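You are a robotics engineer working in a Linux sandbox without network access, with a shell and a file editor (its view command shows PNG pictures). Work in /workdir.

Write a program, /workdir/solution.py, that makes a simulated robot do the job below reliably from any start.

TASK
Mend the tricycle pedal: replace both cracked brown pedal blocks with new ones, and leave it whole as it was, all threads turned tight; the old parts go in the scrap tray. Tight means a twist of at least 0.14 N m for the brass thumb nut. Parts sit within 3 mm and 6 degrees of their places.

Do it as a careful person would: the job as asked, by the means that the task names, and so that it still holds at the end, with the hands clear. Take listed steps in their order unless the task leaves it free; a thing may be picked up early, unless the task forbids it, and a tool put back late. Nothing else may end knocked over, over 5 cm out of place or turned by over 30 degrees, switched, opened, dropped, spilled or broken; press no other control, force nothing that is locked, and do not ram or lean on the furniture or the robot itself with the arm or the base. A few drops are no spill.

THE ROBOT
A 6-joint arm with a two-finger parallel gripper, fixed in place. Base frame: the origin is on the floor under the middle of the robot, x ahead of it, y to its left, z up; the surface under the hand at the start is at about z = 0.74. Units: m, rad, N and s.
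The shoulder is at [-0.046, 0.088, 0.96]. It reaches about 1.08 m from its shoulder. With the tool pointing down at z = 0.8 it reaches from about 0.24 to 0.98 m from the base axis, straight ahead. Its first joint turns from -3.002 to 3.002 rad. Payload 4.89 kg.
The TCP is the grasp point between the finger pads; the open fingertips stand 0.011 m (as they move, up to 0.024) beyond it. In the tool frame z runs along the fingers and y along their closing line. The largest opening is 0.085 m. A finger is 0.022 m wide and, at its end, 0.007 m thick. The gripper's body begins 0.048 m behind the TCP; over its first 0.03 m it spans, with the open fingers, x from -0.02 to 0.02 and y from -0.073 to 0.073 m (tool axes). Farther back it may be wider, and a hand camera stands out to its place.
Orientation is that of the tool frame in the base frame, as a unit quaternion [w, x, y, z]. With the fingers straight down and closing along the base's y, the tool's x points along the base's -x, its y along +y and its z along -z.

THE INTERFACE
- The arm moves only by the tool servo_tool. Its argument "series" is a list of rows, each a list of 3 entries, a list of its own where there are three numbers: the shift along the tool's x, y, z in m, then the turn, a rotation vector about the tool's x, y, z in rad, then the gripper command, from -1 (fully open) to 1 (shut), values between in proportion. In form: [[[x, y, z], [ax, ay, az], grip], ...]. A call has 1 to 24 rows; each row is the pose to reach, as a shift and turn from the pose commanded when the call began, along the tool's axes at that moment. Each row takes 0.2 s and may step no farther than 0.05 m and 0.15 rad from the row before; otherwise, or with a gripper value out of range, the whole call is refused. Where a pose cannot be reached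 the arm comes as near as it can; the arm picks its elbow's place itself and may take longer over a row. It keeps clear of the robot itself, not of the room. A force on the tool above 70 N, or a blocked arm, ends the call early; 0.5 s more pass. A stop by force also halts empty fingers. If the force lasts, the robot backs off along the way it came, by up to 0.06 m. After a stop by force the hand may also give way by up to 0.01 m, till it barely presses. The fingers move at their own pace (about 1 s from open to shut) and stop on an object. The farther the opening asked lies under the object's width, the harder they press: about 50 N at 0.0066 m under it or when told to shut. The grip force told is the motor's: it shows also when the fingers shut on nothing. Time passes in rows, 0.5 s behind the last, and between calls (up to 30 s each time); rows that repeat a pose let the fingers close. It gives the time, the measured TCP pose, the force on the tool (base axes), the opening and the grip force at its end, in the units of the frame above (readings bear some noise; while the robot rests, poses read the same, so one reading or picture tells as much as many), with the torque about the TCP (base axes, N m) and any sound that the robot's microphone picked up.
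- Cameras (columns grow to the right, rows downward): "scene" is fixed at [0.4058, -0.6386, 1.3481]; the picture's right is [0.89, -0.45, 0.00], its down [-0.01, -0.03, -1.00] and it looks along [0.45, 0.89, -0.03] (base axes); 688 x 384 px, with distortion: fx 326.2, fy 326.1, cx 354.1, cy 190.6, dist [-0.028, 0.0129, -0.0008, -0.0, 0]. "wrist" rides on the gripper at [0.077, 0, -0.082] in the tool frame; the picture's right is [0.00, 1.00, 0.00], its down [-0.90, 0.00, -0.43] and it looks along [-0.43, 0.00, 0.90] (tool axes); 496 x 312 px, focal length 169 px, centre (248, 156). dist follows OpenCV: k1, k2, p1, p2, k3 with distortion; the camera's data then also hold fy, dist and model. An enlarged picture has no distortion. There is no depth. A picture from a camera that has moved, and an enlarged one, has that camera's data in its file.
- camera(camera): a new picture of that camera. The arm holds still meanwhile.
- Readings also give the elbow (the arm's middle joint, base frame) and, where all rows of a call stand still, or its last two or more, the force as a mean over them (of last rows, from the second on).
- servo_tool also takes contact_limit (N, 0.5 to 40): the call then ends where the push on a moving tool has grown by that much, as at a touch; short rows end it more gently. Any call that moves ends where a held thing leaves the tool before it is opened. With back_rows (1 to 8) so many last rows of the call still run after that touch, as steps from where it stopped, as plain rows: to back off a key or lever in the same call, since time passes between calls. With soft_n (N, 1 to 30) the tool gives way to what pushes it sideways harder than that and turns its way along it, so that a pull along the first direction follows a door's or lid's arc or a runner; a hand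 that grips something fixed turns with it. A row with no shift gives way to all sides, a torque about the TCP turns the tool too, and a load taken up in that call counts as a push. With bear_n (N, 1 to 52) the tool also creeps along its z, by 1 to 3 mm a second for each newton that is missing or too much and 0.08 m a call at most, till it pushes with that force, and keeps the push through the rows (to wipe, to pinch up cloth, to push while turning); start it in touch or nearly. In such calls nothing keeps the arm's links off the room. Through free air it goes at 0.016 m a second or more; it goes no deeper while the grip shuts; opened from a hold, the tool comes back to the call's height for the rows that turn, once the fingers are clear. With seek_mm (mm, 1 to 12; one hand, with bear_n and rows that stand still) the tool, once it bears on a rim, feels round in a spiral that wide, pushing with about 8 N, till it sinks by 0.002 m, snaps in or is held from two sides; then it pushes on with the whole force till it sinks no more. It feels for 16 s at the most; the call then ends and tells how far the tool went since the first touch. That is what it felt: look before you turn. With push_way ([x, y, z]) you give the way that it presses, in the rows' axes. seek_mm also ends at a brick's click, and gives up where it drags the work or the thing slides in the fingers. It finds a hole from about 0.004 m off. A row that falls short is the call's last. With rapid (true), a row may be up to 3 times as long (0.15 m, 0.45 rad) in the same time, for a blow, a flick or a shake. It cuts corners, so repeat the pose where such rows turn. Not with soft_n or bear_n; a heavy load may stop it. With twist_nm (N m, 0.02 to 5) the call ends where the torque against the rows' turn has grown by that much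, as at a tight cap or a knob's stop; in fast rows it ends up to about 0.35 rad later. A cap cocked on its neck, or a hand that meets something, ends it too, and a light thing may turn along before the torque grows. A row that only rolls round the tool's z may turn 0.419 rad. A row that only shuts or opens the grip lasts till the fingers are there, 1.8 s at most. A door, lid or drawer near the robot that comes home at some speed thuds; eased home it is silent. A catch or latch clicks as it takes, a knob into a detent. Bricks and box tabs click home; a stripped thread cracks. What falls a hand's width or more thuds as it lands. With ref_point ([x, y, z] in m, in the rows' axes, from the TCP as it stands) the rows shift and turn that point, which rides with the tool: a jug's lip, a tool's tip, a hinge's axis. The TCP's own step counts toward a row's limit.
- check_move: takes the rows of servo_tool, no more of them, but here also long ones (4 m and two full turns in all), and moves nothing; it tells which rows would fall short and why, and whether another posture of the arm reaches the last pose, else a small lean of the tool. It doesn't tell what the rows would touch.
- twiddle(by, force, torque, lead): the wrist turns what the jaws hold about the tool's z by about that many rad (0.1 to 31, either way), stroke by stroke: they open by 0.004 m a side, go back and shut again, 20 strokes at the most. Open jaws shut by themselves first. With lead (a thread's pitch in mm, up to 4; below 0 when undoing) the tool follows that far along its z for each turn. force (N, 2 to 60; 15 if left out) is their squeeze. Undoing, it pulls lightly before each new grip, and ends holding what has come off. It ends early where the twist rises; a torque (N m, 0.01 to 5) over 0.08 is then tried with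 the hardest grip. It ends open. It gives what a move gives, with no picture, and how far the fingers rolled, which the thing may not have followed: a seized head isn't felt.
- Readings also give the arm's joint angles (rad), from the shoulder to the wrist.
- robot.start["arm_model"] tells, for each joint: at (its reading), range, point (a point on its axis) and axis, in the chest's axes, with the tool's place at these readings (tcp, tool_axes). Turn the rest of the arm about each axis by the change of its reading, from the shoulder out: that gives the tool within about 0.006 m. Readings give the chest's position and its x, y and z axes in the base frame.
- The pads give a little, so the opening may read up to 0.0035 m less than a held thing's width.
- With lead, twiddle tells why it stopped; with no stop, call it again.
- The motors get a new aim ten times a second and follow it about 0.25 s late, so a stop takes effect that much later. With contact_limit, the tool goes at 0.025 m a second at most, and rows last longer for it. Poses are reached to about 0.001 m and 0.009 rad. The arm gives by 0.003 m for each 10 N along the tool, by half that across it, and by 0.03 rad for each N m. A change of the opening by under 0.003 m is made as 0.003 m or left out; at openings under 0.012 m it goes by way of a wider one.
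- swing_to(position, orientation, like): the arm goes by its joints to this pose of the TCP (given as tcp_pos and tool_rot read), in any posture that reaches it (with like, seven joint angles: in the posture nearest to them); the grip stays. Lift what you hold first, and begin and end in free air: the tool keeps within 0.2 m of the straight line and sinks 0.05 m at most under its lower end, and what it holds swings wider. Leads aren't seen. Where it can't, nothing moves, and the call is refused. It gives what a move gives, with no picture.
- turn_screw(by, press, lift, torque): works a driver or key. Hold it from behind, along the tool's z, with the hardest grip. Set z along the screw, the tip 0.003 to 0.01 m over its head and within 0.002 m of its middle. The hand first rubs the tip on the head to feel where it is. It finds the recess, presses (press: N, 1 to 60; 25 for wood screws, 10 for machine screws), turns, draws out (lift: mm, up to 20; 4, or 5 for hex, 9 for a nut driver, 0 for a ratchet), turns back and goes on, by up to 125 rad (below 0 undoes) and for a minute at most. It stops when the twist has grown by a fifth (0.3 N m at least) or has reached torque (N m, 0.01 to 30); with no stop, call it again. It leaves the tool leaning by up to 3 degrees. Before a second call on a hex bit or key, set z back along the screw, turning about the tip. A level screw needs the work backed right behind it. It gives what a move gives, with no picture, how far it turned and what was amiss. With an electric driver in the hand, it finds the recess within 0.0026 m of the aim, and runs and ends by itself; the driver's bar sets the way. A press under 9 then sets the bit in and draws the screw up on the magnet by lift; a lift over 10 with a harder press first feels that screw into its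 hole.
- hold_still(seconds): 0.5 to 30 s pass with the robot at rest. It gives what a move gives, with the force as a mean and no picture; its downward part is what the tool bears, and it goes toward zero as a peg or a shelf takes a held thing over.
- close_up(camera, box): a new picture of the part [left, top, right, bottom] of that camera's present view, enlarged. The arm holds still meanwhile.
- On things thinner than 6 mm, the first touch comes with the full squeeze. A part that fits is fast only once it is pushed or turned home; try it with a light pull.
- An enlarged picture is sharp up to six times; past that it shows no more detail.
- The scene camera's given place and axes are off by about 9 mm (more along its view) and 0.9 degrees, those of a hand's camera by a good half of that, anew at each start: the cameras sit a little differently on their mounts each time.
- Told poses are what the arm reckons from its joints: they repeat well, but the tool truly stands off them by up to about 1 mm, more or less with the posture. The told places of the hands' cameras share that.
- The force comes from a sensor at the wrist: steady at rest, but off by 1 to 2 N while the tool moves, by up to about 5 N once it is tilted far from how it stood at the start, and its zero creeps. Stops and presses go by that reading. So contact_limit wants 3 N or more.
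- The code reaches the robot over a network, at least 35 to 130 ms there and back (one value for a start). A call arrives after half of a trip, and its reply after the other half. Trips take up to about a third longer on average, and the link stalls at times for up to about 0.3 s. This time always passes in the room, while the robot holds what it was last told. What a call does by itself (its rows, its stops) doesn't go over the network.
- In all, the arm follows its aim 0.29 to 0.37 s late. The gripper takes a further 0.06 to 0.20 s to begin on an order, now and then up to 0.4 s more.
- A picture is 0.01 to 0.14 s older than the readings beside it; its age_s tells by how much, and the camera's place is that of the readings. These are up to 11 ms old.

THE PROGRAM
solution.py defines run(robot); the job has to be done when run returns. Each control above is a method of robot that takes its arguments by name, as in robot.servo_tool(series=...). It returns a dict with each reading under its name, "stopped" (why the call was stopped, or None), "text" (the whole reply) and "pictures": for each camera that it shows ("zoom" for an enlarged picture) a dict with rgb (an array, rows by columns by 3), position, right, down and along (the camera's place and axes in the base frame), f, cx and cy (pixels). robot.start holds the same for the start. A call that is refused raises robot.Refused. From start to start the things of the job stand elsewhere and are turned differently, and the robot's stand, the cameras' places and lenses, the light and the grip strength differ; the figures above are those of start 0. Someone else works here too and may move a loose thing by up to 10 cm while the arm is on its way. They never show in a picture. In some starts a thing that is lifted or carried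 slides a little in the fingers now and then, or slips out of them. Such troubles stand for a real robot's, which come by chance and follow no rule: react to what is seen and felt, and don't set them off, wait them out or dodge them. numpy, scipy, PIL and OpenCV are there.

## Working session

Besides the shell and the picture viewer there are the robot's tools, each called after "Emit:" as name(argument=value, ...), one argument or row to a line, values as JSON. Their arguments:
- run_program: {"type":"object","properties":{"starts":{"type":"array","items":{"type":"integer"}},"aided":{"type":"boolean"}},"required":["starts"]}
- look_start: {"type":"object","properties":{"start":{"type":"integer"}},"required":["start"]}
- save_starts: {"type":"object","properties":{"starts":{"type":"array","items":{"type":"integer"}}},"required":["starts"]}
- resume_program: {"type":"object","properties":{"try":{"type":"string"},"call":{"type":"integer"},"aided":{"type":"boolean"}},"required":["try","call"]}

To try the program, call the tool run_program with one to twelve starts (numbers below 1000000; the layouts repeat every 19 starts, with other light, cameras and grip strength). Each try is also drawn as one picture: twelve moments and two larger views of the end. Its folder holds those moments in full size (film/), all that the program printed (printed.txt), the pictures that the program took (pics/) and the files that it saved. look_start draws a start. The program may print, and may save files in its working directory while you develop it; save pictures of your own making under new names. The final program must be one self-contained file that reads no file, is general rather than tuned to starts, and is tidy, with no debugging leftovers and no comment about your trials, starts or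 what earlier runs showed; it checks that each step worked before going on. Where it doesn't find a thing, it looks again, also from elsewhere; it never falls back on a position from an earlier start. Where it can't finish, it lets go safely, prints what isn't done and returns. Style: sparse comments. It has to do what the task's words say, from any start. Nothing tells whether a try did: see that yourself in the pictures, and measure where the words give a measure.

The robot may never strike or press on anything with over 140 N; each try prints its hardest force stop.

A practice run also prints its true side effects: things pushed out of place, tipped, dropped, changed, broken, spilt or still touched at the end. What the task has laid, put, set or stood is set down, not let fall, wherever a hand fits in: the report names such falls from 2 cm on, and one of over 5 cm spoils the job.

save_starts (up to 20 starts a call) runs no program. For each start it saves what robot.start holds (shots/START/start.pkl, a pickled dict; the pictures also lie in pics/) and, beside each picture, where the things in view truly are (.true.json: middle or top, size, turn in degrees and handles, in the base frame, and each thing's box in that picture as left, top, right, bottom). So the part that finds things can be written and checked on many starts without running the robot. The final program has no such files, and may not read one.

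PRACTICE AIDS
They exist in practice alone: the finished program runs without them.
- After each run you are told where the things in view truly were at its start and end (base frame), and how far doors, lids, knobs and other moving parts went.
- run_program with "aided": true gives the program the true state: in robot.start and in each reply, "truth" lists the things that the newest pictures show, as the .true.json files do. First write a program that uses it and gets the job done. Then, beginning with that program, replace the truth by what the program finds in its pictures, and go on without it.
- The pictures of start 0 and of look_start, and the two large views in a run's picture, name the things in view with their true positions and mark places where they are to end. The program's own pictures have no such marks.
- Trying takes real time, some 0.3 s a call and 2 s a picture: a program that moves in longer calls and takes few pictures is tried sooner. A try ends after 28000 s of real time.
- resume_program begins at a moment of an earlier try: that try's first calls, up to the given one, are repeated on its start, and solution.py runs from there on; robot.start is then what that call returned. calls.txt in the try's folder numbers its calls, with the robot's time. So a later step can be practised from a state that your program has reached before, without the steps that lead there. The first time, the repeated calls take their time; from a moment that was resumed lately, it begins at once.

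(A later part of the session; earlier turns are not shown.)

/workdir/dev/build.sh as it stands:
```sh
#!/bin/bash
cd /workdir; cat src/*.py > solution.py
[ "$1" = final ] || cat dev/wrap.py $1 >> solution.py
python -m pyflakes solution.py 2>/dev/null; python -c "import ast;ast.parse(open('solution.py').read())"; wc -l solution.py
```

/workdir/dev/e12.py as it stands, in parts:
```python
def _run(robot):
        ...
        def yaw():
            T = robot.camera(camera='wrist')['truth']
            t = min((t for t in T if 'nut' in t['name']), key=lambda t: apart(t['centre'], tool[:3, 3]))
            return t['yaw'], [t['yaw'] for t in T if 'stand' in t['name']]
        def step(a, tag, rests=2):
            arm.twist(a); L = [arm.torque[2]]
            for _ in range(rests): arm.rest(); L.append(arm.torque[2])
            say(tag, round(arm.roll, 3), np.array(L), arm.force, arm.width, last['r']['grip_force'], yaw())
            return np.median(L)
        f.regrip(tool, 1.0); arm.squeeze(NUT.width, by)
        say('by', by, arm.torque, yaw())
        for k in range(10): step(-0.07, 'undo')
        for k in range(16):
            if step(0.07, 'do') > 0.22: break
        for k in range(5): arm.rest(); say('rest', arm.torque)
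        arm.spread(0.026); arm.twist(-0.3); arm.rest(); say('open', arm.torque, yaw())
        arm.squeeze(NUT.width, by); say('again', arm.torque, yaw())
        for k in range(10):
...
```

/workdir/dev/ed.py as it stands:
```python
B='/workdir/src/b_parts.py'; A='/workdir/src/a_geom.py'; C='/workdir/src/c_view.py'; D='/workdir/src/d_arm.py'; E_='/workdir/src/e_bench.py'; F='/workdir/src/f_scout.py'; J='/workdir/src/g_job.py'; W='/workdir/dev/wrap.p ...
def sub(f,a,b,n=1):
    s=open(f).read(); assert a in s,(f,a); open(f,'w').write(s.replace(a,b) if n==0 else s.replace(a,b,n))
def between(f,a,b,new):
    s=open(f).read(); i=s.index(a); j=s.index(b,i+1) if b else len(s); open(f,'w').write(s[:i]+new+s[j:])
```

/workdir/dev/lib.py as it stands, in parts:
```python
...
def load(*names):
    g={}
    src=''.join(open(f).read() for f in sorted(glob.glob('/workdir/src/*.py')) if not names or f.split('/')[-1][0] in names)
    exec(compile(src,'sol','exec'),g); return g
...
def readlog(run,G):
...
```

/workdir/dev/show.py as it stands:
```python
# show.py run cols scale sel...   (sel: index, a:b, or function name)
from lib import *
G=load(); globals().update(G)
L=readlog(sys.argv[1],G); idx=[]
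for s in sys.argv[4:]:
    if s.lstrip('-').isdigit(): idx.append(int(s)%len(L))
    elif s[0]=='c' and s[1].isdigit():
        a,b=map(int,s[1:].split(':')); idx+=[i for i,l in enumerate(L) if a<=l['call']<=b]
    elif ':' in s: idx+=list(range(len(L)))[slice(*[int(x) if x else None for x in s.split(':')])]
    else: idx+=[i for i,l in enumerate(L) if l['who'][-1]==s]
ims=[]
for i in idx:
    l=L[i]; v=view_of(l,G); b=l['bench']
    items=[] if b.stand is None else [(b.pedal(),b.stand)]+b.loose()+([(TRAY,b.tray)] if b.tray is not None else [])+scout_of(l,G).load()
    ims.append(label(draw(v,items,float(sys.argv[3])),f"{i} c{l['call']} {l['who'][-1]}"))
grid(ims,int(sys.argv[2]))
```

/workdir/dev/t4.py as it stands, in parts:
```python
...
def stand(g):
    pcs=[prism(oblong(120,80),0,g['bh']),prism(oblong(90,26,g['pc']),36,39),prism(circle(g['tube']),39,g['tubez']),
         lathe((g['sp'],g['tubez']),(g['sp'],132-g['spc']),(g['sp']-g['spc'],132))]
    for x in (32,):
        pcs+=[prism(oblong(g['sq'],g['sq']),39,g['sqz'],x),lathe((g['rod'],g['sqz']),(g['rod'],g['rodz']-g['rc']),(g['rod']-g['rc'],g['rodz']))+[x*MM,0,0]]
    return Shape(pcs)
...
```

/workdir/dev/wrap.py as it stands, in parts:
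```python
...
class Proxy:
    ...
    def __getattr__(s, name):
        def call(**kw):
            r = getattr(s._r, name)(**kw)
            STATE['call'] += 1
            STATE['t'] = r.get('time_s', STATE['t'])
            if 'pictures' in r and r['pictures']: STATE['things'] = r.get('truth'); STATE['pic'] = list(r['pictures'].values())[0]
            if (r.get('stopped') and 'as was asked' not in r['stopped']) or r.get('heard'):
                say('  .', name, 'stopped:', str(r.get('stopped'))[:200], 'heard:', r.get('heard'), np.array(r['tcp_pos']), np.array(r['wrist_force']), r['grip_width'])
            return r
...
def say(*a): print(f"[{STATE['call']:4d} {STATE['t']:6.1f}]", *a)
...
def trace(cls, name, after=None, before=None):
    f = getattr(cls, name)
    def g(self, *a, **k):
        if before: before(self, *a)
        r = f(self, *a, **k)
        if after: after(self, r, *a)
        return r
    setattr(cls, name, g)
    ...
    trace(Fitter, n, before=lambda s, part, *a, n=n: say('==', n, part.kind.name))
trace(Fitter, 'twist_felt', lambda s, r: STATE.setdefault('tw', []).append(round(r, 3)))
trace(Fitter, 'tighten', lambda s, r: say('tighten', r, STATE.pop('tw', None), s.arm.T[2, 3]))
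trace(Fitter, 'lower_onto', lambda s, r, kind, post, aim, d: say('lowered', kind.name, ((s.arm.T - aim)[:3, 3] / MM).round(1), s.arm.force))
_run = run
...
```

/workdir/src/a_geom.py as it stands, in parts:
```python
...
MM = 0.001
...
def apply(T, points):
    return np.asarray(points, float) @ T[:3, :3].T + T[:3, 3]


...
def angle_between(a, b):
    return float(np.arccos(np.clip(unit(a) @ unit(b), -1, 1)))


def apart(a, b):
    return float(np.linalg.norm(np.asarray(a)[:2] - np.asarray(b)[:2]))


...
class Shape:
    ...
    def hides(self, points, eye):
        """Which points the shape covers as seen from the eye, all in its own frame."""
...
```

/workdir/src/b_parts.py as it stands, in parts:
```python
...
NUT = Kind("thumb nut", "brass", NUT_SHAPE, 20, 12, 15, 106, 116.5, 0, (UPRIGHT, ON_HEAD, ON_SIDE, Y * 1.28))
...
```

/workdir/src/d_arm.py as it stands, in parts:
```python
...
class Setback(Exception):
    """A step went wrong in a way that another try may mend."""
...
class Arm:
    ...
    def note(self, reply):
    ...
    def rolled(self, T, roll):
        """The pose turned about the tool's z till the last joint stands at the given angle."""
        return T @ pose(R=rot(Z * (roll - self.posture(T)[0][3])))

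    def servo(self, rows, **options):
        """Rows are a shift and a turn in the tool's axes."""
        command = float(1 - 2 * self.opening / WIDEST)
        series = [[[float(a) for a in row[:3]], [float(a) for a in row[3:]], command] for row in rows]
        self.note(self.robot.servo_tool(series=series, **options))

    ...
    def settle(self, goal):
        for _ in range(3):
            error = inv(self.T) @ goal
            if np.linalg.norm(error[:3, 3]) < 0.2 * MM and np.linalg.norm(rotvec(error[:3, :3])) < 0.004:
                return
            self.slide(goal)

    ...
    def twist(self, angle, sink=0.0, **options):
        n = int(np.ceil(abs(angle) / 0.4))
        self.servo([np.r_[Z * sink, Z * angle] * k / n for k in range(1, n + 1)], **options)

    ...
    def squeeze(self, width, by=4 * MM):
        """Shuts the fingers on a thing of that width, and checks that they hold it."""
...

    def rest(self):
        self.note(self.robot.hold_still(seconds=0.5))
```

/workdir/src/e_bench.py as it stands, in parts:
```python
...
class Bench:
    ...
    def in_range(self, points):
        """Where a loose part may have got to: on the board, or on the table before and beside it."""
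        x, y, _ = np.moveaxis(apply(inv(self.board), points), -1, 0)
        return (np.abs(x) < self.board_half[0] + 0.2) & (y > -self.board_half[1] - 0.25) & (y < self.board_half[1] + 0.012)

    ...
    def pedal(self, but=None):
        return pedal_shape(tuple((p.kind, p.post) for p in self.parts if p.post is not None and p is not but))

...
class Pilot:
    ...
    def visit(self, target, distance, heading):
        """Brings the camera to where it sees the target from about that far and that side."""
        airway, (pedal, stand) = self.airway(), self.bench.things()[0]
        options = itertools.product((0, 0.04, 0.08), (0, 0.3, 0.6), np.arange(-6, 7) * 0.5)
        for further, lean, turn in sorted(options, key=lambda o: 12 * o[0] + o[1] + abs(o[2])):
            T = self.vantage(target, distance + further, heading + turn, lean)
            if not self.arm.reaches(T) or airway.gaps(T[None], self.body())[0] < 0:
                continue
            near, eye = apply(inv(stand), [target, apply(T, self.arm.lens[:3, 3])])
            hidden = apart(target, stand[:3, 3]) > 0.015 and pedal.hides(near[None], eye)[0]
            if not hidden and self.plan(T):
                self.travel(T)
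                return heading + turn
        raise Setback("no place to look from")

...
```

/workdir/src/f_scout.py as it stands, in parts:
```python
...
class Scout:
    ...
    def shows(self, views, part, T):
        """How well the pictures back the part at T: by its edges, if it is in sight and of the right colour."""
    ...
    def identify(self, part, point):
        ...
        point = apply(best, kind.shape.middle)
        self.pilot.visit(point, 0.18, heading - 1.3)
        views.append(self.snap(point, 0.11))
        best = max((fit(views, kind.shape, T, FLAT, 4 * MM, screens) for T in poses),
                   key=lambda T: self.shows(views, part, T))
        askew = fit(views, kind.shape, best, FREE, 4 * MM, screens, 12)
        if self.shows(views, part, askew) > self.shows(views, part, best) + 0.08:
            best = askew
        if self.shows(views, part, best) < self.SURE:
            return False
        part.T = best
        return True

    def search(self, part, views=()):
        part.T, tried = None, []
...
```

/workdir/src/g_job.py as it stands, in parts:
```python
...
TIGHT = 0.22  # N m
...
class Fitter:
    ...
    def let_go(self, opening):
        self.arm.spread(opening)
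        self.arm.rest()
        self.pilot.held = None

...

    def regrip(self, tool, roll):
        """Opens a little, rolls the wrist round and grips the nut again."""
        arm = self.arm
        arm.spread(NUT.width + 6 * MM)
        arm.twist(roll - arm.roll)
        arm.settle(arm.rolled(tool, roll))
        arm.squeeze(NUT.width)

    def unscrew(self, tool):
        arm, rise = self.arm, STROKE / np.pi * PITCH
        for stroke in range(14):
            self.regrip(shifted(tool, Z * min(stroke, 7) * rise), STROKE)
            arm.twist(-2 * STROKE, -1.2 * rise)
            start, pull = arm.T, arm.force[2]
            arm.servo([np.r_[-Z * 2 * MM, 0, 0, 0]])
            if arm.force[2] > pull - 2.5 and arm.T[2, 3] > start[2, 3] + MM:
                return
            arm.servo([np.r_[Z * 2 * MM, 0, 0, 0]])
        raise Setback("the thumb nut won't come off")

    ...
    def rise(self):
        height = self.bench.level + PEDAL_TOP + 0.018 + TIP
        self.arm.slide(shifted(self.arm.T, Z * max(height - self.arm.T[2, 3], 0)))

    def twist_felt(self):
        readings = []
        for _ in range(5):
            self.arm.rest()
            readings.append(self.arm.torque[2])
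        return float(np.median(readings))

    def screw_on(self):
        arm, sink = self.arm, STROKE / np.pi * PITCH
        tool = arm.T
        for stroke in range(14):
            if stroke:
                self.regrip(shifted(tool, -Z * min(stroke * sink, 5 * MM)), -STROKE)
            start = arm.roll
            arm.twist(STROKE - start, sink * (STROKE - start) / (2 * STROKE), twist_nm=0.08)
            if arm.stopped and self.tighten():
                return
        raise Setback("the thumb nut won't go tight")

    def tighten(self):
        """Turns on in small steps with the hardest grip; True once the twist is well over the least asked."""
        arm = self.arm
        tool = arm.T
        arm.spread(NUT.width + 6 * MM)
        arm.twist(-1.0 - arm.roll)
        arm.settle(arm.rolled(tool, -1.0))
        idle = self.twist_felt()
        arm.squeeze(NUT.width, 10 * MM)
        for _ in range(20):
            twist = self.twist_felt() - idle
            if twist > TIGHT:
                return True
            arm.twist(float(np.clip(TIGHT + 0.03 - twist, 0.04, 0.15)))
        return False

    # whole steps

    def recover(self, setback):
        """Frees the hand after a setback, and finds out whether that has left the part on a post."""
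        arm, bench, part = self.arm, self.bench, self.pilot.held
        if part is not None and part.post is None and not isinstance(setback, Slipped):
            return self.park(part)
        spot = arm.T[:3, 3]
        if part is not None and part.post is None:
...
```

```bash
cd /workdir; python - <<'EOF'
import re
s=open('dev/e12.py').read()
i=s.index("        f.regrip(tool, 1.0)")
s=s[:i]+'''        f.regrip(tool, 1.0); arm.squeeze(NUT.width, 20 * MM)
        def slow(a, nm, per):
            n = min(24, int(round(abs(a) / per)))
            arm.servo([np.r_[0, 0, 0, Z * np.sign(a) * per * k] for k in range(1, n + 1)], twist_nm=nm)
            say('do', nm, bool(arm.stopped), round(arm.roll, 3), arm.torque[2], arm.width, yaw())
            return bool(arm.stopped)
        per = 0.02 if by > 15 * MM else 0.05
        for nm in (0.2, 0.15, 0.12, 0.09, 0.06): 
            slow(-3 * per, nm, per)
        arm.twist(-1.0)
        say('loose', yaw())
        for nm in (0.05, 0.08, 0.11, 0.14, 0.17, 0.2, 0.23, 0.26, 0.3):
            for k in range(4 if nm < 0.1 else 2):
                for _ in range(2): arm.rest()
                if slow(1.2 if nm < 0.1 else 0.48, nm, per): break
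            if arm.roll > 2.2: f.regrip(tool, 0.0); arm.squeeze(NUT.width, 20 * MM)
        f.let_go(0.026); f.rise()
'''
open('dev/e13.py','w').write(s)
EOF
python - <<'EOF'
import sys; sys.path.insert(0,'/workdir/dev')
from ed import *
sub(W,"trace(Fitter, 'lower_onto'","trace(Arm, 'feel', lambda s, r, goal, *a: STATE.get('verbose') and say('   feel', r, ((s.T - goal)[:3, 3] / MM).round(1), goal[:3, 3], s.force, s.width))\ntrace(Fitter, 'lower_onto', before=lambda s, *a: STATE.update(verbose=True))\ntrace(Fitter, 'lower_onto', lambda s, *a: STATE.update(verbose=False))\ntrace(Fitter, 'recover', before=lambda s, *a: STATE.update(verbose=False))\ntrace(Fitter, 'lower_onto'")
EOF
dev/build.sh dev/e13.py; awk '/== refit/{f=1} f' runs/019_start7/trace.txt | grep -v "tighten\|torque grew" | cut -c1-190 | head -50; awk '/== refit/{f=1} f' runs/019_start6/trace.txt | cut -c1-190
```

```text
1756 solution.py
[ 340  536.1] == refit new block
[ 343  541.1] refine new block True at [0.123  0.7272 0.7814] tilt 0.0 err [0.  0.2 0.4] true tilt 0 0.78
[ 355  555.2] load new block shift [-2.2 -0.   3.5] turn 1.6 sup 0.82 | assumed at [0.3152 0.6238 0.9378] tilt 0.3 err [-0.8 -0.2  0.8] true tilt 1
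[ 387  595.7] lowered new block [-0.4 -0.4  0.3] [0.  0.1 0.4]
[ 390  599.3] == refit new block
[ 393  603.2] refine new block True at [0.1749 0.8676 0.7814] tilt 0.0 err [-0.1 -0.4  0.4] true tilt 0 0.76
[ 417  636.7] REMEASURED [0.2928 0.6472 0.7494] yaw 133.84 true [0.293, 0.647, 0.815] -46.0
[ 424  651.5] load new block shift [-3.3  0.   3.2] turn 1.2 sup 0.88 | assumed at [0.2711 0.6709 0.9386] tilt 0.2 err [ 0.1 -0.1 -0.4] true tilt 0
Trying again: the new block won't go on
[ 583  811.5] load new block shift [-7.2 -0.   4.9] turn -4.1 sup 0.76 | assumed at [0.4114 0.7035 0.8526] tilt 0.3 err [ 0.4 -1.5 -0.4] true tilt 4
[ 591  823.0] == refit new block
[ 594  825.5] refine new block True at [0.4083 0.7055 0.7814] tilt 0.0 err [-0.7  0.5  0.4] true tilt 0 0.81
[ 617  857.6] REMEASURED [0.2915 0.6494 0.7494] yaw 133.62 true [0.292, 0.649, 0.815] -46.0
[ 635  890.6] REMEASURED [0.2914 0.6494 0.7494] yaw 133.74 true [0.292, 0.649, 0.815] -46.0
[ 641  904.6] load new block shift [-4.8 -0.   4.3] turn -0.4 sup 0.81 | assumed at [0.2691 0.673  0.9383] tilt 0.4 err [0.1 0.  0.3] true tilt 0
[ 657  929.6] lowered new block [0.1 0.3 0.3] [-0.9 -2.9  2.1]
[ 660  933.6] == refit end plate
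[ 663  936.9] refine end plate True at [0.285  0.7676 0.7559] tilt 0.0 err [-0.   0.6  0.9] true tilt 0 0.8
[ 676  951.6] load end plate shift [-0.9 -0.   0.8] turn -0.8 sup 0.69 | assumed at [0.2917 0.6492 0.9126] tilt 0.1 err [-0.3  0.2  0.6] true tilt 0
[ 683  965.5] lowered end plate [-0.1  0.7 -0. ] [ 0.4 -0.2  0.3]
[ 686  968.7] == refit thumb nut
[ 689  972.5] refine thumb nut True at [0.2206 0.7268 0.7594] tilt 0.0 err [-0.4  0.8  0.4] true tilt 0 0.7
[ 701  988.0] load thumb nut shift [0.1 0.  0.4] turn 1.2 sup 0.71 | assumed at [0.3141 0.627  0.9163] tilt 0.1 err [-0.9  0.   0.3] true tilt 0
[ 706  996.5] lowered thumb nut [-0.1  0.1  5.2] [ 1.2  1.6 -1.2]
[1287 1648.4] == refit thumb nut
[1290 1651.3] refine thumb nut True at [0.4004 0.6516 0.7594] tilt 0.0 err [ 0.4 -0.4  0.4] true tilt 0 0.63
[1311 1690.2] REMEASURED [0.2901 0.6507 0.7494] yaw 130.54 true [0.291, 0.65, 0.815] -49.0
[1324 1719.5] REMEASURED [0.2902 0.6509 0.7494] yaw 130.58 true [0.291, 0.65, 0.815] -49.0
[1330 1734.0] load thumb nut shift [-0.6  0.   0. ] turn 0.1 sup 0.75 | assumed at [0.2689 0.6756 0.9163] tilt 0.1 err [-0.1 -0.4  0.3] true tilt 0
[1335 1742.0] lowered thumb nut [-0.3  0.1  5.3] [ 0.  -0.1  2.7]
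[2027 2509.3]   . servo_tool stopped: stopped in row 1: the held thing left the tool; the commanded pose is now the measured one heard: None [0.2701 0.6755 0.8895] [-4.9 -1.3 -0.2] 0.0096
Trying again: nothing between the fingers
Trying again: no place to look from
[2033 2517.0] == refit thumb nut
[2045 2540.0] REMEASURED [0.2995 0.663  0.7494] yaw 119.94 true [0.298, 0.662, 0.815] -64.0
[2058 2568.9] REMEASURED [0.2973 0.662  0.7494] yaw 115.84 true [0.298, 0.662, 0.815] -64.0
[2071 2598.1] REMEASURED [0.2974 0.662  0.7494] yaw 115.81 true [0.298, 0.662, 0.815] -64.0
[2159 2741.8]   . servo_tool stopped: stopped in row 9: the held thing left the tool; the commanded pose is now the measured one heard: None [0.2835 0.6917 0.8989] [ 0.3 -0.2  2.5] 0.0154
Trying again: nothing between the fingers
Trying again: no place to look from
[2165 2748.6] == refit thumb nut
[2176 2766.5] REMEASURED [0.2975 0.6623 0.7494] yaw 116.49 true [0.297, 0.662, 0.815] -63.0
[2189 2795.9] REMEASURED [0.2974 0.6622 0.7494] yaw 116.46 true [0.297, 0.662, 0.815] -63.0
[2202 2825.6] REMEASURED [0.2973 0.6624 0.7494] yaw 116.53 true [0.297, 0.662, 0.815] -63.0
[2291 2969.4]   . servo_tool stopped: stopped in row 1: the held thing left the tool; the commanded pose is now the measured one heard: None [0.2822 0.6916 0.8989] [-0.4  0.3  1.9] 0.0147
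Trying again: nothing between the fingers
Trying again: no place to look from
[2297 2976.1] == refit thumb nut
[2309 3000.2] REMEASURED [0.2975 0.6625 0.7494] yaw 116.56 true [0.298, 0.662, 0.815] -63.0
[2322 3029.5] REMEASURED [0.2974 0.6625 0.7494] yaw 116.86 true [0.298, 0.662, 0.815] -63.0
[ 361  581.4] == refit new block
[ 364  586.2] refine new block True at [0.6451 0.4188 0.7814] tilt 0.0 err [-0.9 -0.2  0.4] true tilt 0 0.73
[ 376  600.3] load new block shift [-3.9  0.   3.7] turn 1.5 sup 0.64 | assumed at [0.6151 0.2177 0.9384] tilt 0.3 err [ 0.1 -1.3  0.4] true tilt 1
[ 443  675.2] lowered new block [-1.7  0.   0.1] [-1.2 -0.2 -0.1]
[ 446  678.7] == refit new block
[ 446  678.7] == restage new block
Stopped: the new block lies where the hand can't get at it. Not done: fit the new block; fit the end plate; fit the thumb nut; fit the thumb nut; fit the spindle bush; fit the dust cap.
[ 447  680.0] cpu 21 pictures 47
```

Emit:
run_program(
  starts=[1],
  aided=true,
)

```text
start 1: the program ran to its end; ended at 319 s after 233 calls; force stops 0; side effects: none; picture: runs/021_start1/film.png
truly, at the start (base frame, m): new white pedal block middle [0.578, -0.638, 0.781], turned -136.0 degrees; new white pedal block middle [0.625, -0.531, 0.781], turned -97.0 degrees; red end plate middle [0.45, -0.615, 0.858], turned -180.0 degrees; brass thumb nut middle [0.482, -0.615, 0.865], turned -180.0 degrees; brass thumb nut middle [0.418, -0.615, 0.865], turned -180.0 degrees; black dust cap middle [0.45, -0.615, 0.88], turned 180.0 degrees; cracked brown pedal block middle [0.482, -0.615, 0.82], turned 180.0 degrees; cracked brown pedal block middle [0.418, -0.615, 0.82], turned 180.0 degrees; scrap tray top [0.245, -0.69, 0.753], turned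 180.0 degrees; yellow duster middle [-0.124, -0.668, 0.76], its own corners [[-0.093, -0.725, 0.741], [-0.17, -0.764, 0.741], [-0.098, -0.672, 0.787], [-0.05, -0.61, 0.741]], 21% lying open; scrap tray middle [0.245, -0.69, 0.763], turned 180.0 degrees
truly, at the end (base frame, m): new white pedal block middle [0.578, -0.638, 0.781], turned -136.0 degrees; new white pedal block middle [0.625, -0.531, 0.781], turned -96.0 degrees; red end plate middle [0.45, -0.615, 0.858], turned -180.0 degrees; brass thumb nut middle [0.482, -0.615, 0.865], turned 157.0 degrees; brass thumb nut middle [0.418, -0.615, 0.865], turned 160.0 degrees; black dust cap middle [0.451, -0.708, 0.757], turned 180.0 degrees; cracked brown pedal block middle [0.482, -0.615, 0.82], turned -180.0 degrees; cracked brown pedal block middle [0.418, -0.615, 0.82], turned -180.0 degrees; scrap tray top [0.245, -0.69, 0.753], turned -180.0 degrees; pedal stand middle [0.45, -0.615, 0.815], turned -180.0 degrees; pedal board middle [0.45, -0.68, 0.749], turned -180.0 degrees; scrap tray middle [0.245, -0.69, 0.763], turned -180.0 degrees; pedal leaflet middle [0.45, -0.94, 0.873], turned 180.0 degrees
[ 233  319.2] cpu 12 pictures 23
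```

```bash
cd /workdir; awk '/ do /{f=1} f' runs/021_start1/trace.txt | grep -v "torque grew" | cut -c14-150
```

```text
 do 0.2 False 0.937 -0.07 0.0197 (-177.0, [-180.0])
 do 0.15 False 0.876 -0.04 0.0197 (-173.0, [-180.0])
 do 0.12 False 0.815 -0.04 0.0197 (-170.0, [-180.0])
 do 0.09 False 0.756 -0.04 0.0197 (-166.0, [-180.0])
 do 0.06 False 0.696 -0.03 0.0197 (-163.0, [-180.0])
 loose (-105.0, [-180.0])
 do 0.05 False 0.173 0.03 0.0197 (-133.0, [-180.0])
 do 0.05 False 0.653 0.04 0.0197 (-159.0, [-180.0])
 do 0.05 True 0.761 0.01 0.0197 (-165.0, [-180.0])
 do 0.08 True 0.843 -0.04 0.0197 (-170.0, [-180.0])
 do 0.11 True 1.059 -0.08 0.0197 (178.0, [180.0])
 do 0.14 True 1.173 -0.06 0.0197 (174.0, [180.0])
 do 0.17 True 1.218 -0.1 0.0197 (172.0, [180.0])
 do 0.2 True 1.276 -0.07 0.0192 (170.0, [180.0])
 do 0.23 True 1.388 -0.18 0.0192 (165.0, [180.0])
 do 0.26 True 1.457 -0.18 0.0192 (162.0, [180.0])
 do 0.3 True 1.504 -0.05 0.0192 (160.0, [180.0])
 do 0.2 False 0.853 -0.03 0.02 (-172.0, [180.0])
 do 0.15 False 0.698 -0.04 0.02 (-163.0, [-180.0])
 do 0.12 False 0.552 0.0 0.02 (-154.0, [-180.0])
 do 0.09 False 0.4 0.0 0.02 (-145.0, [-180.0])
 do 0.06 False 0.257 -0.02 0.02 (-137.0, [-180.0])
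 loose (-80.0, [-180.0])
 do 0.05 False 0.452 0.02 0.02 (-148.0, [-180.0])
 do 0.05 True 0.731 -0.05 0.02 (-164.0, [-180.0])
 do 0.08 True 0.833 -0.05 0.02 (-170.0, [-180.0])
 do 0.11 True 1.035 -0.09 0.02 (178.0, [-180.0])
 do 0.14 True 1.133 -0.13 0.02 (173.0, [-180.0])
 do 0.17 True 1.183 -0.13 0.02 (170.0, [-180.0])
 do 0.2 True 1.421 -0.16 0.0192 (167.0, [-180.0])
 do 0.23 True 1.506 -0.2 0.0192 (163.0, [-180.0])
 do 0.26 True 1.58 -0.21 0.0192 (159.0, [-180.0])
 do 0.3 True 1.62 -0.24 0.0192 (156.0, [-180.0])
 cpu 12 pictures 23
```

```bash
cd /workdir/dev; cat > t13.py <<'EOF'
from lib import *
G=load(); globals().update(G)
L=readlog('019_start6',G); l=L[-1]; b=l['bench']
for p in b.parts: print(p.kind.name,p.post,None if p.T is None else (apply(p.T,p.kind.shape.middle),np.degrees(angle_between(p.T[:3,2],Z)).round(1)))
EOF
python t13.py; head -30 ../runs/019_start6/trace.txt | cut -c1-180; python show.py 019_start6 3 1 identify
```

```text
old block None (array([0.6892, 0.075 , 0.7855]), np.float64(0.2))
old block None (array([0.6887, 0.015 , 0.7855]), np.float64(0.5))
new block None None
new block None (array([0.8517, 0.1816, 0.7602]), np.float64(90.0))
end plate None (array([0.7077, 0.1752, 0.7559]), np.float64(0.0))
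thumb nut None (array([0.619 , 0.3559, 0.7594]), np.float64(0.0))
thumb nut None (array([0.6938, 0.3253, 0.7594]), np.float64(0.0))
spindle bush None (array([0.6025, 0.146 , 0.7579]), np.float64(0.0))
dust cap None (array([0.7082, 0.2502, 0.7575]), np.float64(0.0))
[   6    8.5] pedal [0.6143 0.2464 0.749 ] yaw 90.37 true [0.615, 0.25, 0.815] -90.0 wood [0.1547 0.2734]
[  31   57.5] calib [0.6145 0.2499 0.7494] yaw 89.83 true [0.615, 0.25, 0.815] -90.0 mount [2.3 4.5 1.5] [0.3  0.13 0.52]
[  38   72.7] see_tray True (array([0.6892, 0.045 , 0.7494]), np.float64(89.8))
[  38   72.7] board [0.6805 0.2645 0.7494] [0.3159 0.1522] tray [0.6892 0.045  0.7494] 89.8
[  43   83.7] identify new block [0.654 0.444 0.76 ] True at [0.6456 0.4187 0.7814] tilt 0.0 err [-0.4 -0.3  0.4] true tilt 0 0.9
[  51   99.8] identify new block [0.834 0.195 0.76 ] True at [0.8517 0.1816 0.7602] tilt 90.0 err [ 205.7 -237.4  -20.8] true tilt 0 0.46
[  51   99.8] == lay_aside dust cap
[  64  124.3]   . servo_tool stopped: None heard: pop [0.6148 0.2501 0.9135] [-0.6  0.1 -0.2] 0.022
[  67  127.1] load dust cap shift [ 0.4 -0.  -2.6] turn 4.1 sup 0.65 | assumed at [0.7083 0.2502 0.8276] tilt 0.2 err [ 0.3  0.2 -1.4] true tilt 0
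[  75  139.6] == lay_aside spindle bush
[  88  156.1] load spindle bush shift [-2.  -0.   0.4] turn -2.6 sup 0.53 | assumed at [0.6027 0.1446 0.8286] tilt 0.2 err [-0.3 -1.4  0.6] true tilt 0
[  96  167.7] == lay_aside thumb nut
[ 180  297.5] load thumb nut shift [ 0.3  0.  -1. ] turn 0.5 sup 0.72 | assumed at [0.6186 0.3557 0.8296] tilt 0.2 err [-0.4 -0.3  0.6] true tilt 0
[ 188  309.3] == lay_aside thumb nut
[ 272  436.7] load thumb nut shift [-0.2 -0.  -0.7] turn 1.0 sup 0.84 | assumed at [0.6936 0.3252 0.829 ] tilt 0.2 err [0.6 0.2 1. ] true tilt 0
[ 273  436.7] clutter 12 [0.6972 0.3694 0.7494]
[ 280  448.2] == lay_aside end plate
[ 294  471.7] load end plate shift [-0.4 -0.   0.7] turn -0.6 sup 0.74 | assumed at [0.7081 0.1754 0.8261] tilt 0.3 err [ 0.1 -0.6  0.1] true tilt 1
[ 302  483.8] == discard old block
[ 317  506.6] load old block shift [-3.5  0.   4.6] turn 1.5 sup 0.51 | assumed at [0.6898 0.075  0.8571] tilt 0.3 err [-0.2 -0.   0.1] true tilt 0
[ 318  506.6] see_tray True (array([0.6888, 0.045 , 0.7494]), np.float64(89.8))
[ 325  518.1] == discard old block
[ 336  536.4] REMEASURED [0.6142 0.2503 0.7494] yaw 89.79 true [0.615, 0.25, 0.815] -90.0
[ 353  570.2] load old block shift [-1.9  0.   4.3] turn 0.4 sup 0.74 | assumed at [0.6889 0.0146 0.8547] tilt 0.5 err [-0.1  0.6  0.7] true tilt 1
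[ 354  570.2] see_tray True (array([0.6889, 0.0467, 0.7494]), np.float64(90.2))
[ 361  581.4] == refit new block
[ 364  586.2] refine new block True at [0.6451 0.4188 0.7814] tilt 0.0 err [-0.9 -0.2  0.4] true tilt 0 0.73
[ 376  600.3] load new block shift [-3.9  0.   3.7] turn 1.5 sup 0.64 | assumed at [0.6151 0.2177 0.9384] tilt 0.3 err [ 0.1 -1.3  0.4] true tilt 1
[ 443  675.2] lowered new block [-1.7  0.   0.1] [-1.2 -0.2 -0.1]
[ 446  678.7] == refit new block
```

View /workdir/dev/m.png

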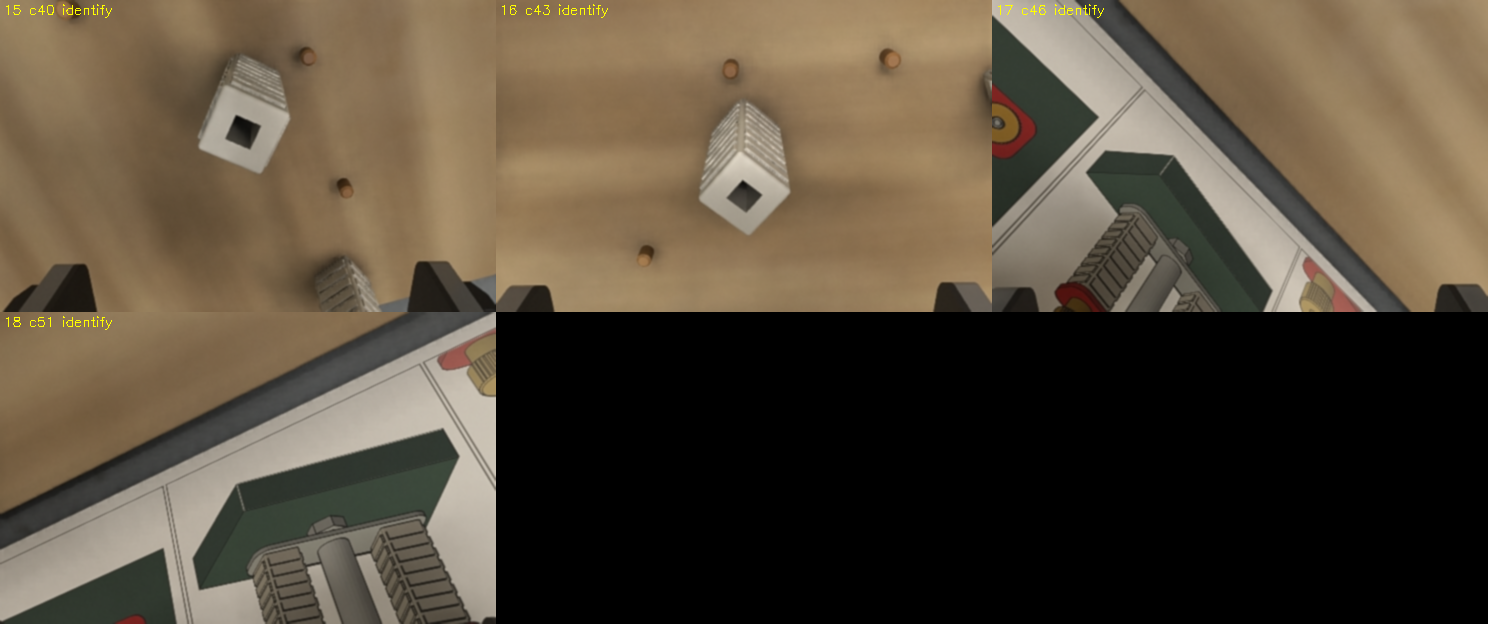

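```bash
cd /workdir/dev; cat > t14.py <<'EOF'
import json,glob,numpy as np,re
for s in range(19):
    T=[]
    for f in glob.glob(f'/workdir/shots/{s}/**/*.true.json',recursive=True):
        d=json.load(open(f)); T+=d if isinstance(d,list) else d.get('things',[])
    st=[t for t in T if 'end plate' in t['name']]
    if not st: print(s,'no plate',len(T)); continue
    c=np.array(st[0]['centre']); y=np.radians(st[0]['yaw']); u=np.array([np.cos(y),np.sin(y),0]); v=np.cross([0,0,1],u)
    B={tuple(t['centre']):t for t in T if 'new white' in t['name']}
    print(s,c[:2],st[0]['yaw'],[(round((np.array(k)-c)@u,3),round((np.array(k)-c)@v,3),k[2],t['tilt'],round(np.hypot(*k[:2]),2)) for k,t in B.items()])
EOF
python t14.py | sed 's/np.float64//g'
```

```text
0 [0.258 0.682] -45.0 [((-0.142), (0.033), 0.781, 0, (0.83)), ((-0.291), (0.034), 0.781, 0, (0.92))]
1 [ 0.45  -0.615] -180.0 [((-0.128), (0.023), 0.781, 0, (0.86)), ((-0.175), (-0.084), 0.781, 0, (0.82))]
2 [0.152 0.718] -45.0 [((-0.242), (0.049), 0.781, 0, (0.92)), ((-0.17), (-0.014), 0.781, 0, (0.83))]
3 [0.329 0.682] -45.0 [((-0.177), (-0.077), 0.781, 0, (0.77)), ((-0.343), (0.053), 0.751, 90, (0.97))]
4 [0.615 0.35 ] -90.0 [((-0.232), (0.075), 0.781, 0, (0.9)), ((-0.127), (0.024), 0.781, 0, (0.8))]
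5 [0.152 0.718] -45.0 [((-0.289), (0.039), 0.781, 0, (0.95)), ((-0.18), (-0.071), 0.781, 0, (0.8))]
6 [0.615 0.25 ] -90.0 [((-0.275), (0.019), 0.781, 0, (0.82)), ((-0.169), (0.031), 0.781, 0, (0.77))]
7 [0.293 0.647] -45.0 [((-0.24), (0.073), 0.781, 0, (0.89)), ((-0.177), (-0.064), 0.781, 0, (0.74))]
8 [0.293 0.647] -45.0 [((-0.165), (-0.029), 0.781, 0, (0.76)), ((-0.285), (0.083), 0.781, 0, (0.92))]
9 [0.258 0.612] -45.0 [((-0.223), (0.103), 0.781, 0, (0.86)), ((-0.255), (0.042), 0.781, 0, (0.83))]
10 [0.715 0.45 ] -90.0 [((-0.343), (0.029), 0.751, 90, (1.09)), ((-0.255), (0.07), 0.781, 0, (1.06))]
11 [0.187 0.753] -45.0 [((-0.18), (-0.052), 0.781, 0, (0.84)), ((-0.274), (0.033), 0.781, 0, (0.97))]
12 [0.223 0.647] -45.0 [((-0.121), (-0.011), 0.781, 0, (0.74)), ((-0.258), (0.067), 0.781, 0, (0.88))]
13 [0.223 0.647] -45.0 [((-0.288), (0.081), 0.781, 0, (0.91)), ((-0.225), (0.082), 0.781, 0, (0.87))]
14 [0.187 0.682] -45.0 [((-0.281), (0.06), 0.781, 0, (0.92)), ((-0.192), (-0.125), 0.751, 90, (0.73))]
15 [0.187 0.682] -45.0 [((-0.141), (-0.008), 0.781, 0, (0.78)), ((-0.184), (-0.049), 0.781, 0, (0.78))]
16 [0.615 0.4  ] -90.0 [((-0.266), (-0.003), 0.781, 0, (0.9)), ((-0.27), (0.04), 0.781, 0, (0.94))]
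17 [0.258 0.753] -45.0 [((-0.275), (0.028), 0.781, 0, (0.97)), ((-0.185), (0.02), 0.781, 0, (0.91))]
18 [0.152 0.718] -45.0 [((-0.121), (0.026), 0.781, 0, (0.83)), ((-0.245), (0.1), 0.781, 0, (0.96))]
```

```bash
cd /workdir; cat > dev/p2.py <<'EOF'
from ed import *
sub(E_,'''(y > -self.board_half[1] - 0.25) & (y < self.board_half[1] + 0.012)''','''(y > -self.board_half[1] - 0.25) & (y < self.board_half[1])''')
sub(F,'''        if self.shows(views, part, best) < self.SURE:
            return False
        part.T = best
        return True

    def search''','''        if self.shows(views, part, best) < self.SURE + 0.1 or not self.bench.in_range(apply(best, kind.shape.middle)):
            return False
        part.T = best
        return True

    def search''')
sub(E_,'''            hidden = apart(target, stand[:3, 3]) > 0.015 and pedal.hides(near[None], eye)[0]
''','''            hidden = apart(target, stand[:3, 3]) > 0.04 and pedal.hides(near[None], eye)[0]
''')
between(J,'    def twist_felt(self','    def screw_on','')
between(J,'    def tighten(self','    # whole steps','''    def tighten(self):
        """Turns on slowly with the hardest grip; True once two fresh grips have both met the full twist."""
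        tool = self.arm.T
        for twists in ((TIGHT - 0.03, TIGHT - 0.03, TIGHT - 0.05), (TIGHT, TIGHT - 0.02, TIGHT - 0.04)):
            self.regrip(tool, -1.0, NUT.width)
            if not any(self.wrench(twist) for twist in twists):
                return False
        return True

    def wrench(self, twist):
        self.arm.rest(2.0)
        self.arm.servo([np.r_[0, 0, 0, Z * 0.03 * k] for k in range(1, 25)], twist_nm=twist)
        return bool(self.arm.stopped)

''')
sub(J,'def regrip(self, tool, roll):','def regrip(self, tool, roll, squeeze=4 * MM):')
sub(J,'''        arm.settle(arm.rolled(tool, roll))
        arm.squeeze(NUT.width)
''','''        arm.settle(arm.rolled(tool, roll))
        arm.squeeze(NUT.width, squeeze)
''')
sub(J,'''            if arm.stopped and self.tighten():
                return
        raise Setback("the thumb nut won't go tight")''','''            if arm.stopped and self.tighten():
                return
        raise Setback("the thumb nut won't go tight")''')
sub(J,'''        for stroke in range(14):
            if stroke:''','''        for stroke in range(10):
            if stroke:''')
sub(D,'''    def rest(self):
        self.note(self.robot.hold_still(seconds=0.5))''','''    def rest(self, seconds=0.5):
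        self.note(self.robot.hold_still(seconds=seconds))''')
sub(W,'''trace(Fitter, 'twist_felt', lambda s, r: STATE.setdefault('tw', []).append(round(r, 3)))''','''trace(Fitter, 'wrench', lambda s, r, t: STATE.setdefault('tw', []).append((round(t, 2), r, round(s.arm.roll, 2), round(float(s.arm.torque[2]), 2))))''')
sub(W,'''(r.get('stopped') and 'as was asked' not in r['stopped'])''','''(r.get('stopped') and 'as was asked' not in r['stopped'] and 'amount asked' not in r['stopped'])''')
sub(W,'''            STATE['call'] += 1
''','''            STATE['call'] += 1
            if STATE['call'] > 1700: raise KeyError('dev limit')
''')
EOF
cd dev; python p2.py && ./build.sh
```

```text
1708 solution.py
```

Emit:
run_program(
  starts=[4,6,7,3],
  aided=true,
)

```text
start 4: the program ran to its end; ended at 1438 s after 1016 calls; force stops 0; side effects: none; picture: runs/022_start4/film.png
truly, at the start (base frame, m): new white pedal block middle [0.69, 0.582, 0.781], turned 125.0 degrees; new white pedal block middle [0.639, 0.477, 0.781], turned -11.0 degrees; red end plate middle [0.615, 0.35, 0.858], turned -90.0 degrees; nylon spindle bush middle [0.615, 0.35, 0.863], turned -90.0 degrees; brass thumb nut middle [0.615, 0.382, 0.865], turned -90.0 degrees; brass thumb nut middle [0.615, 0.318, 0.865], turned -90.0 degrees; black dust cap middle [0.615, 0.35, 0.88], turned -90.0 degrees; cracked brown pedal block middle [0.615, 0.382, 0.82], turned -90.0 degrees; cracked brown pedal block middle [0.615, 0.318, 0.82], turned -90.0 degrees; scrap tray top [0.69, 0.145, 0.753], turned -90.0 degrees; pedal stand middle [0.615, 0.35, 0.815], turned -90.0 degrees; scrap tray middle [0.69, 0.145, 0.763], turned -90.0 degrees; pedal board middle [0.68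, 0.35, 0.749], turned -90.0 degrees
truly, at the end (base frame, m): new white pedal block middle [0.615, 0.384, 0.82], turned 89.0 degrees; new white pedal block middle [0.615, 0.32, 0.82], turned 0.0 degrees; red end plate middle [0.615, 0.352, 0.858], turned -90.0 degrees; nylon spindle bush middle [0.615, 0.352, 0.863], turned -72.0 degrees; brass thumb nut middle [0.615, 0.384, 0.865], turned -78.0 degrees; brass thumb nut middle [0.615, 0.32, 0.865], turned -37.0 degrees; black dust cap middle [0.615, 0.352, 0.88], turned -93.0 degrees; cracked brown pedal block middle [0.691, 0.174, 0.785], turned -90.0 degrees; cracked brown pedal block middle [0.691, 0.116, 0.785], turned -90.0 degrees; scrap tray top [0.691, 0.144, 0.753], turned -90.0 degrees; pedal stand middle [0.615, 0.352, 0.815], turned -90.0 degrees; pedal board middle [0.681, 0.349, 0.749], turned -90.0 degrees; scrap tray middle [0.691, 0.144, 0.763], turned -90.0 degrees; pedal leaflet middle [0.948, 0.423, 0.873], turned -89.0 degrees
Trying again: the new block won't go on
The pedal is mended.
[1016 1437.5] cpu 17 pictures 78

start 6: the program ran to its end; ended at 1000 s after 721 calls; force stops 0; side effects: none; picture: runs/022_start6/film.png
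truly, at the start (base frame, m): new white pedal block middle [0.634, 0.525, 0.781], turned 22.0 degrees; new white pedal block middle [0.646, 0.419, 0.781], turned -44.0 degrees; red end plate middle [0.615, 0.25, 0.858], turned -90.0 degrees; brass thumb nut middle [0.615, 0.282, 0.865], turned -90.0 degrees; brass thumb nut middle [0.615, 0.218, 0.865], turned -90.0 degrees; black dust cap middle [0.615, 0.25, 0.88], turned -90.0 degrees; cracked brown pedal block middle [0.615, 0.282, 0.82], turned -90.0 degrees; cracked brown pedal block middle [0.615, 0.218, 0.82], turned -90.0 degrees; scrap tray top [0.69, 0.045, 0.753], turned -90.0 degrees
truly, at the end (base frame, m): new white pedal block middle [0.615, 0.282, 0.82], turned -3.0 degrees; new white pedal block middle [0.612, 0.218, 0.82], turned -2.0 degrees; red end plate middle [0.693, 0.34, 0.761], turned -90.0 degrees; nylon spindle bush middle [0.618, 0.355, 0.757], turned 110.0 degrees; brass thumb nut middle [0.693, 0.175, 0.759], turned -67.0 degrees; brass thumb nut middle [0.603, 0.145, 0.759], turned -86.0 degrees; black dust cap middle [0.708, 0.25, 0.757], turned -90.0 degrees; cracked brown pedal block middle [0.689, 0.015, 0.785], turned -90.0 degrees; cracked brown pedal block middle [0.689, 0.076, 0.785], turned -89.0 degrees; scrap tray top [0.69, 0.046, 0.753], turned -90.0 degrees; pedal board middle [0.68, 0.251, 0.749], turned -90.0 degrees; pedal stand middle [0.614, 0.25, 0.815], turned -92.0 degrees; pedal leaflet middle [0.94, 0.25, 0.873], turned -90.0 degrees; scrap tray middle [0.69, 0.046, 0.763], turned -90.0 degrees
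Trying again: the new block won't go on
Trying again: the fingers sit badly on the part
Stopped: the end plate lies where the hand can't get at it. Not done: fit the end plate; fit the thumb nut; fit the thumb nut; fit the spindle bush; fit the dust cap.
[ 721  999.6] cpu 21 pictures 73

start 7: the program ran to its end; ended at 1137 s after 746 calls; force stops 0; side effects: none; picture: runs/022_start7/film.png
truly, at the start (base frame, m): new white pedal block middle [0.175, 0.868, 0.781], turned -179.0 degrees; new white pedal block middle [0.123, 0.727, 0.781], turned 173.0 degrees; red end plate middle [0.293, 0.647, 0.858], turned -45.0 degrees; nylon spindle bush middle [0.293, 0.647, 0.863], turned -45.0 degrees; brass thumb nut middle [0.271, 0.67, 0.865], turned -45.0 degrees; brass thumb nut middle [0.316, 0.624, 0.865], turned -45.0 degrees; black dust cap middle [0.293, 0.647, 0.88], turned -45.0 degrees; cracked brown pedal block middle [0.271, 0.67, 0.82], turned -45.0 degrees; cracked brown pedal block middle [0.316, 0.624, 0.82], turned -45.0 degrees; scrap tray top [0.491, 0.555, 0.753], turned -45.0 degrees
truly, at the end (base frame, m): new white pedal block middle [0.27, 0.67, 0.82], turned -135.0 degrees; new white pedal block middle [0.316, 0.625, 0.82], turned 135.0 degrees; red end plate middle [0.294, 0.648, 0.858], turned -45.0 degrees; nylon spindle bush middle [0.293, 0.648, 0.863], turned -24.0 degrees; brass thumb nut middle [0.27, 0.67, 0.865], turned -5.0 degrees; brass thumb nut middle [0.316, 0.625, 0.865], turned 17.0 degrees; black dust cap middle [0.293, 0.648, 0.88], turned -46.0 degrees; cracked brown pedal block middle [0.513, 0.534, 0.785], turned -45.0 degrees; cracked brown pedal block middle [0.471, 0.577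, 0.785], turned -45.0 degrees; scrap tray top [0.491, 0.556, 0.753], turned -45.0 degrees; pedal stand middle [0.293, 0.648, 0.815], turned -45.0 degrees; pedal board middle [0.339, 0.693, 0.749], turned -45.0 degrees; scrap tray middle [0.491, 0.556, 0.763], turned -45.0 degrees; pedal leaflet middle [0.523, 0.877, 0.873], turned -45.0 degrees
The pedal is mended.
[ 746 1136.9] cpu 16 pictures 73

start 3: the program ran to its end; ended at 1456 s after 1127 calls; force stops 0; side effects: none; picture: runs/022_start3/film.png
truly, at the start (base frame, m): new white pedal block middle [0.149, 0.753, 0.781], turned 18.0 degrees; new white pedal block middle [0.124, 0.962, 0.751], turned -44.0 degrees; red end plate middle [0.329, 0.682, 0.858], turned -45.0 degrees; nylon spindle bush middle [0.329, 0.682, 0.863], turned -45.0 degrees; brass thumb nut middle [0.306, 0.705, 0.865], turned -45.0 degrees; brass thumb nut middle [0.351, 0.66, 0.865], turned -45.0 degrees; black dust cap middle [0.329, 0.682, 0.88], turned -45.0 degrees; cracked brown pedal block middle [0.306, 0.705, 0.82], turned -45.0 degrees; cracked brown pedal block middle [0.351, 0.66, 0.82], turned -45.0 degrees; scrap tray top [0.527, 0.59, 0.753], turned -45.0 degrees; pedal stand middle [0.329, 0.682, 0.815], turned -45.0 degrees; scrap tray middle [0.527, 0.59, 0.763], turned -45.0 degrees; pedal board middle [0.375, 0.728, 0.749], turned -45.0 degrees
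truly, at the end (base frame, m): new white pedal block middle [0.307, 0.703, 0.82], turned 45.0 degrees; new white pedal block middle [0.353, 0.658, 0.82], turned 134.0 degrees; red end plate middle [0.322, 0.804, 0.761], turned -46.0 degrees; nylon spindle bush middle [0.404, 0.614, 0.757], turned -45.0 degrees; brass thumb nut middle [0.435, 0.708, 0.759], turned -3.0 degrees; brass thumb nut middle [0.255, 0.762, 0.759], turned 72.0 degrees; black dust cap middle [0.394, 0.751, 0.757], turned -45.0 degrees; cracked brown pedal block middle [0.549, 0.57, 0.785], turned -45.0 degrees; cracked brown pedal block middle [0.506, 0.612, 0.785], turned -45.0 degrees; scrap tray top [0.527, 0.591, 0.753], turned -45.0 degrees; pedal board middle [0.375, 0.729, 0.749], turned -45.0 degrees; pedal stand middle [0.33, 0.681, 0.815], turned -45.0 degrees; pedal leaflet middle [0.558, 0.912, 0.873], turned -45.0 degrees; scrap tray middle [0.527, 0.591, 0.763], turned -45.0 degrees
Trying again: the new block won't go on
Trying again: the new block won't go on
Trying again: the new block won't go on
Trying again: the fingers sit badly on the part
Stopped: the end plate lies where the hand can't get at it. Not done: fit the end plate; fit the thumb nut; fit the thumb nut; fit the spindle bush; fit the dust cap.
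[1127 1455.5] cpu 20 pictures 83
```

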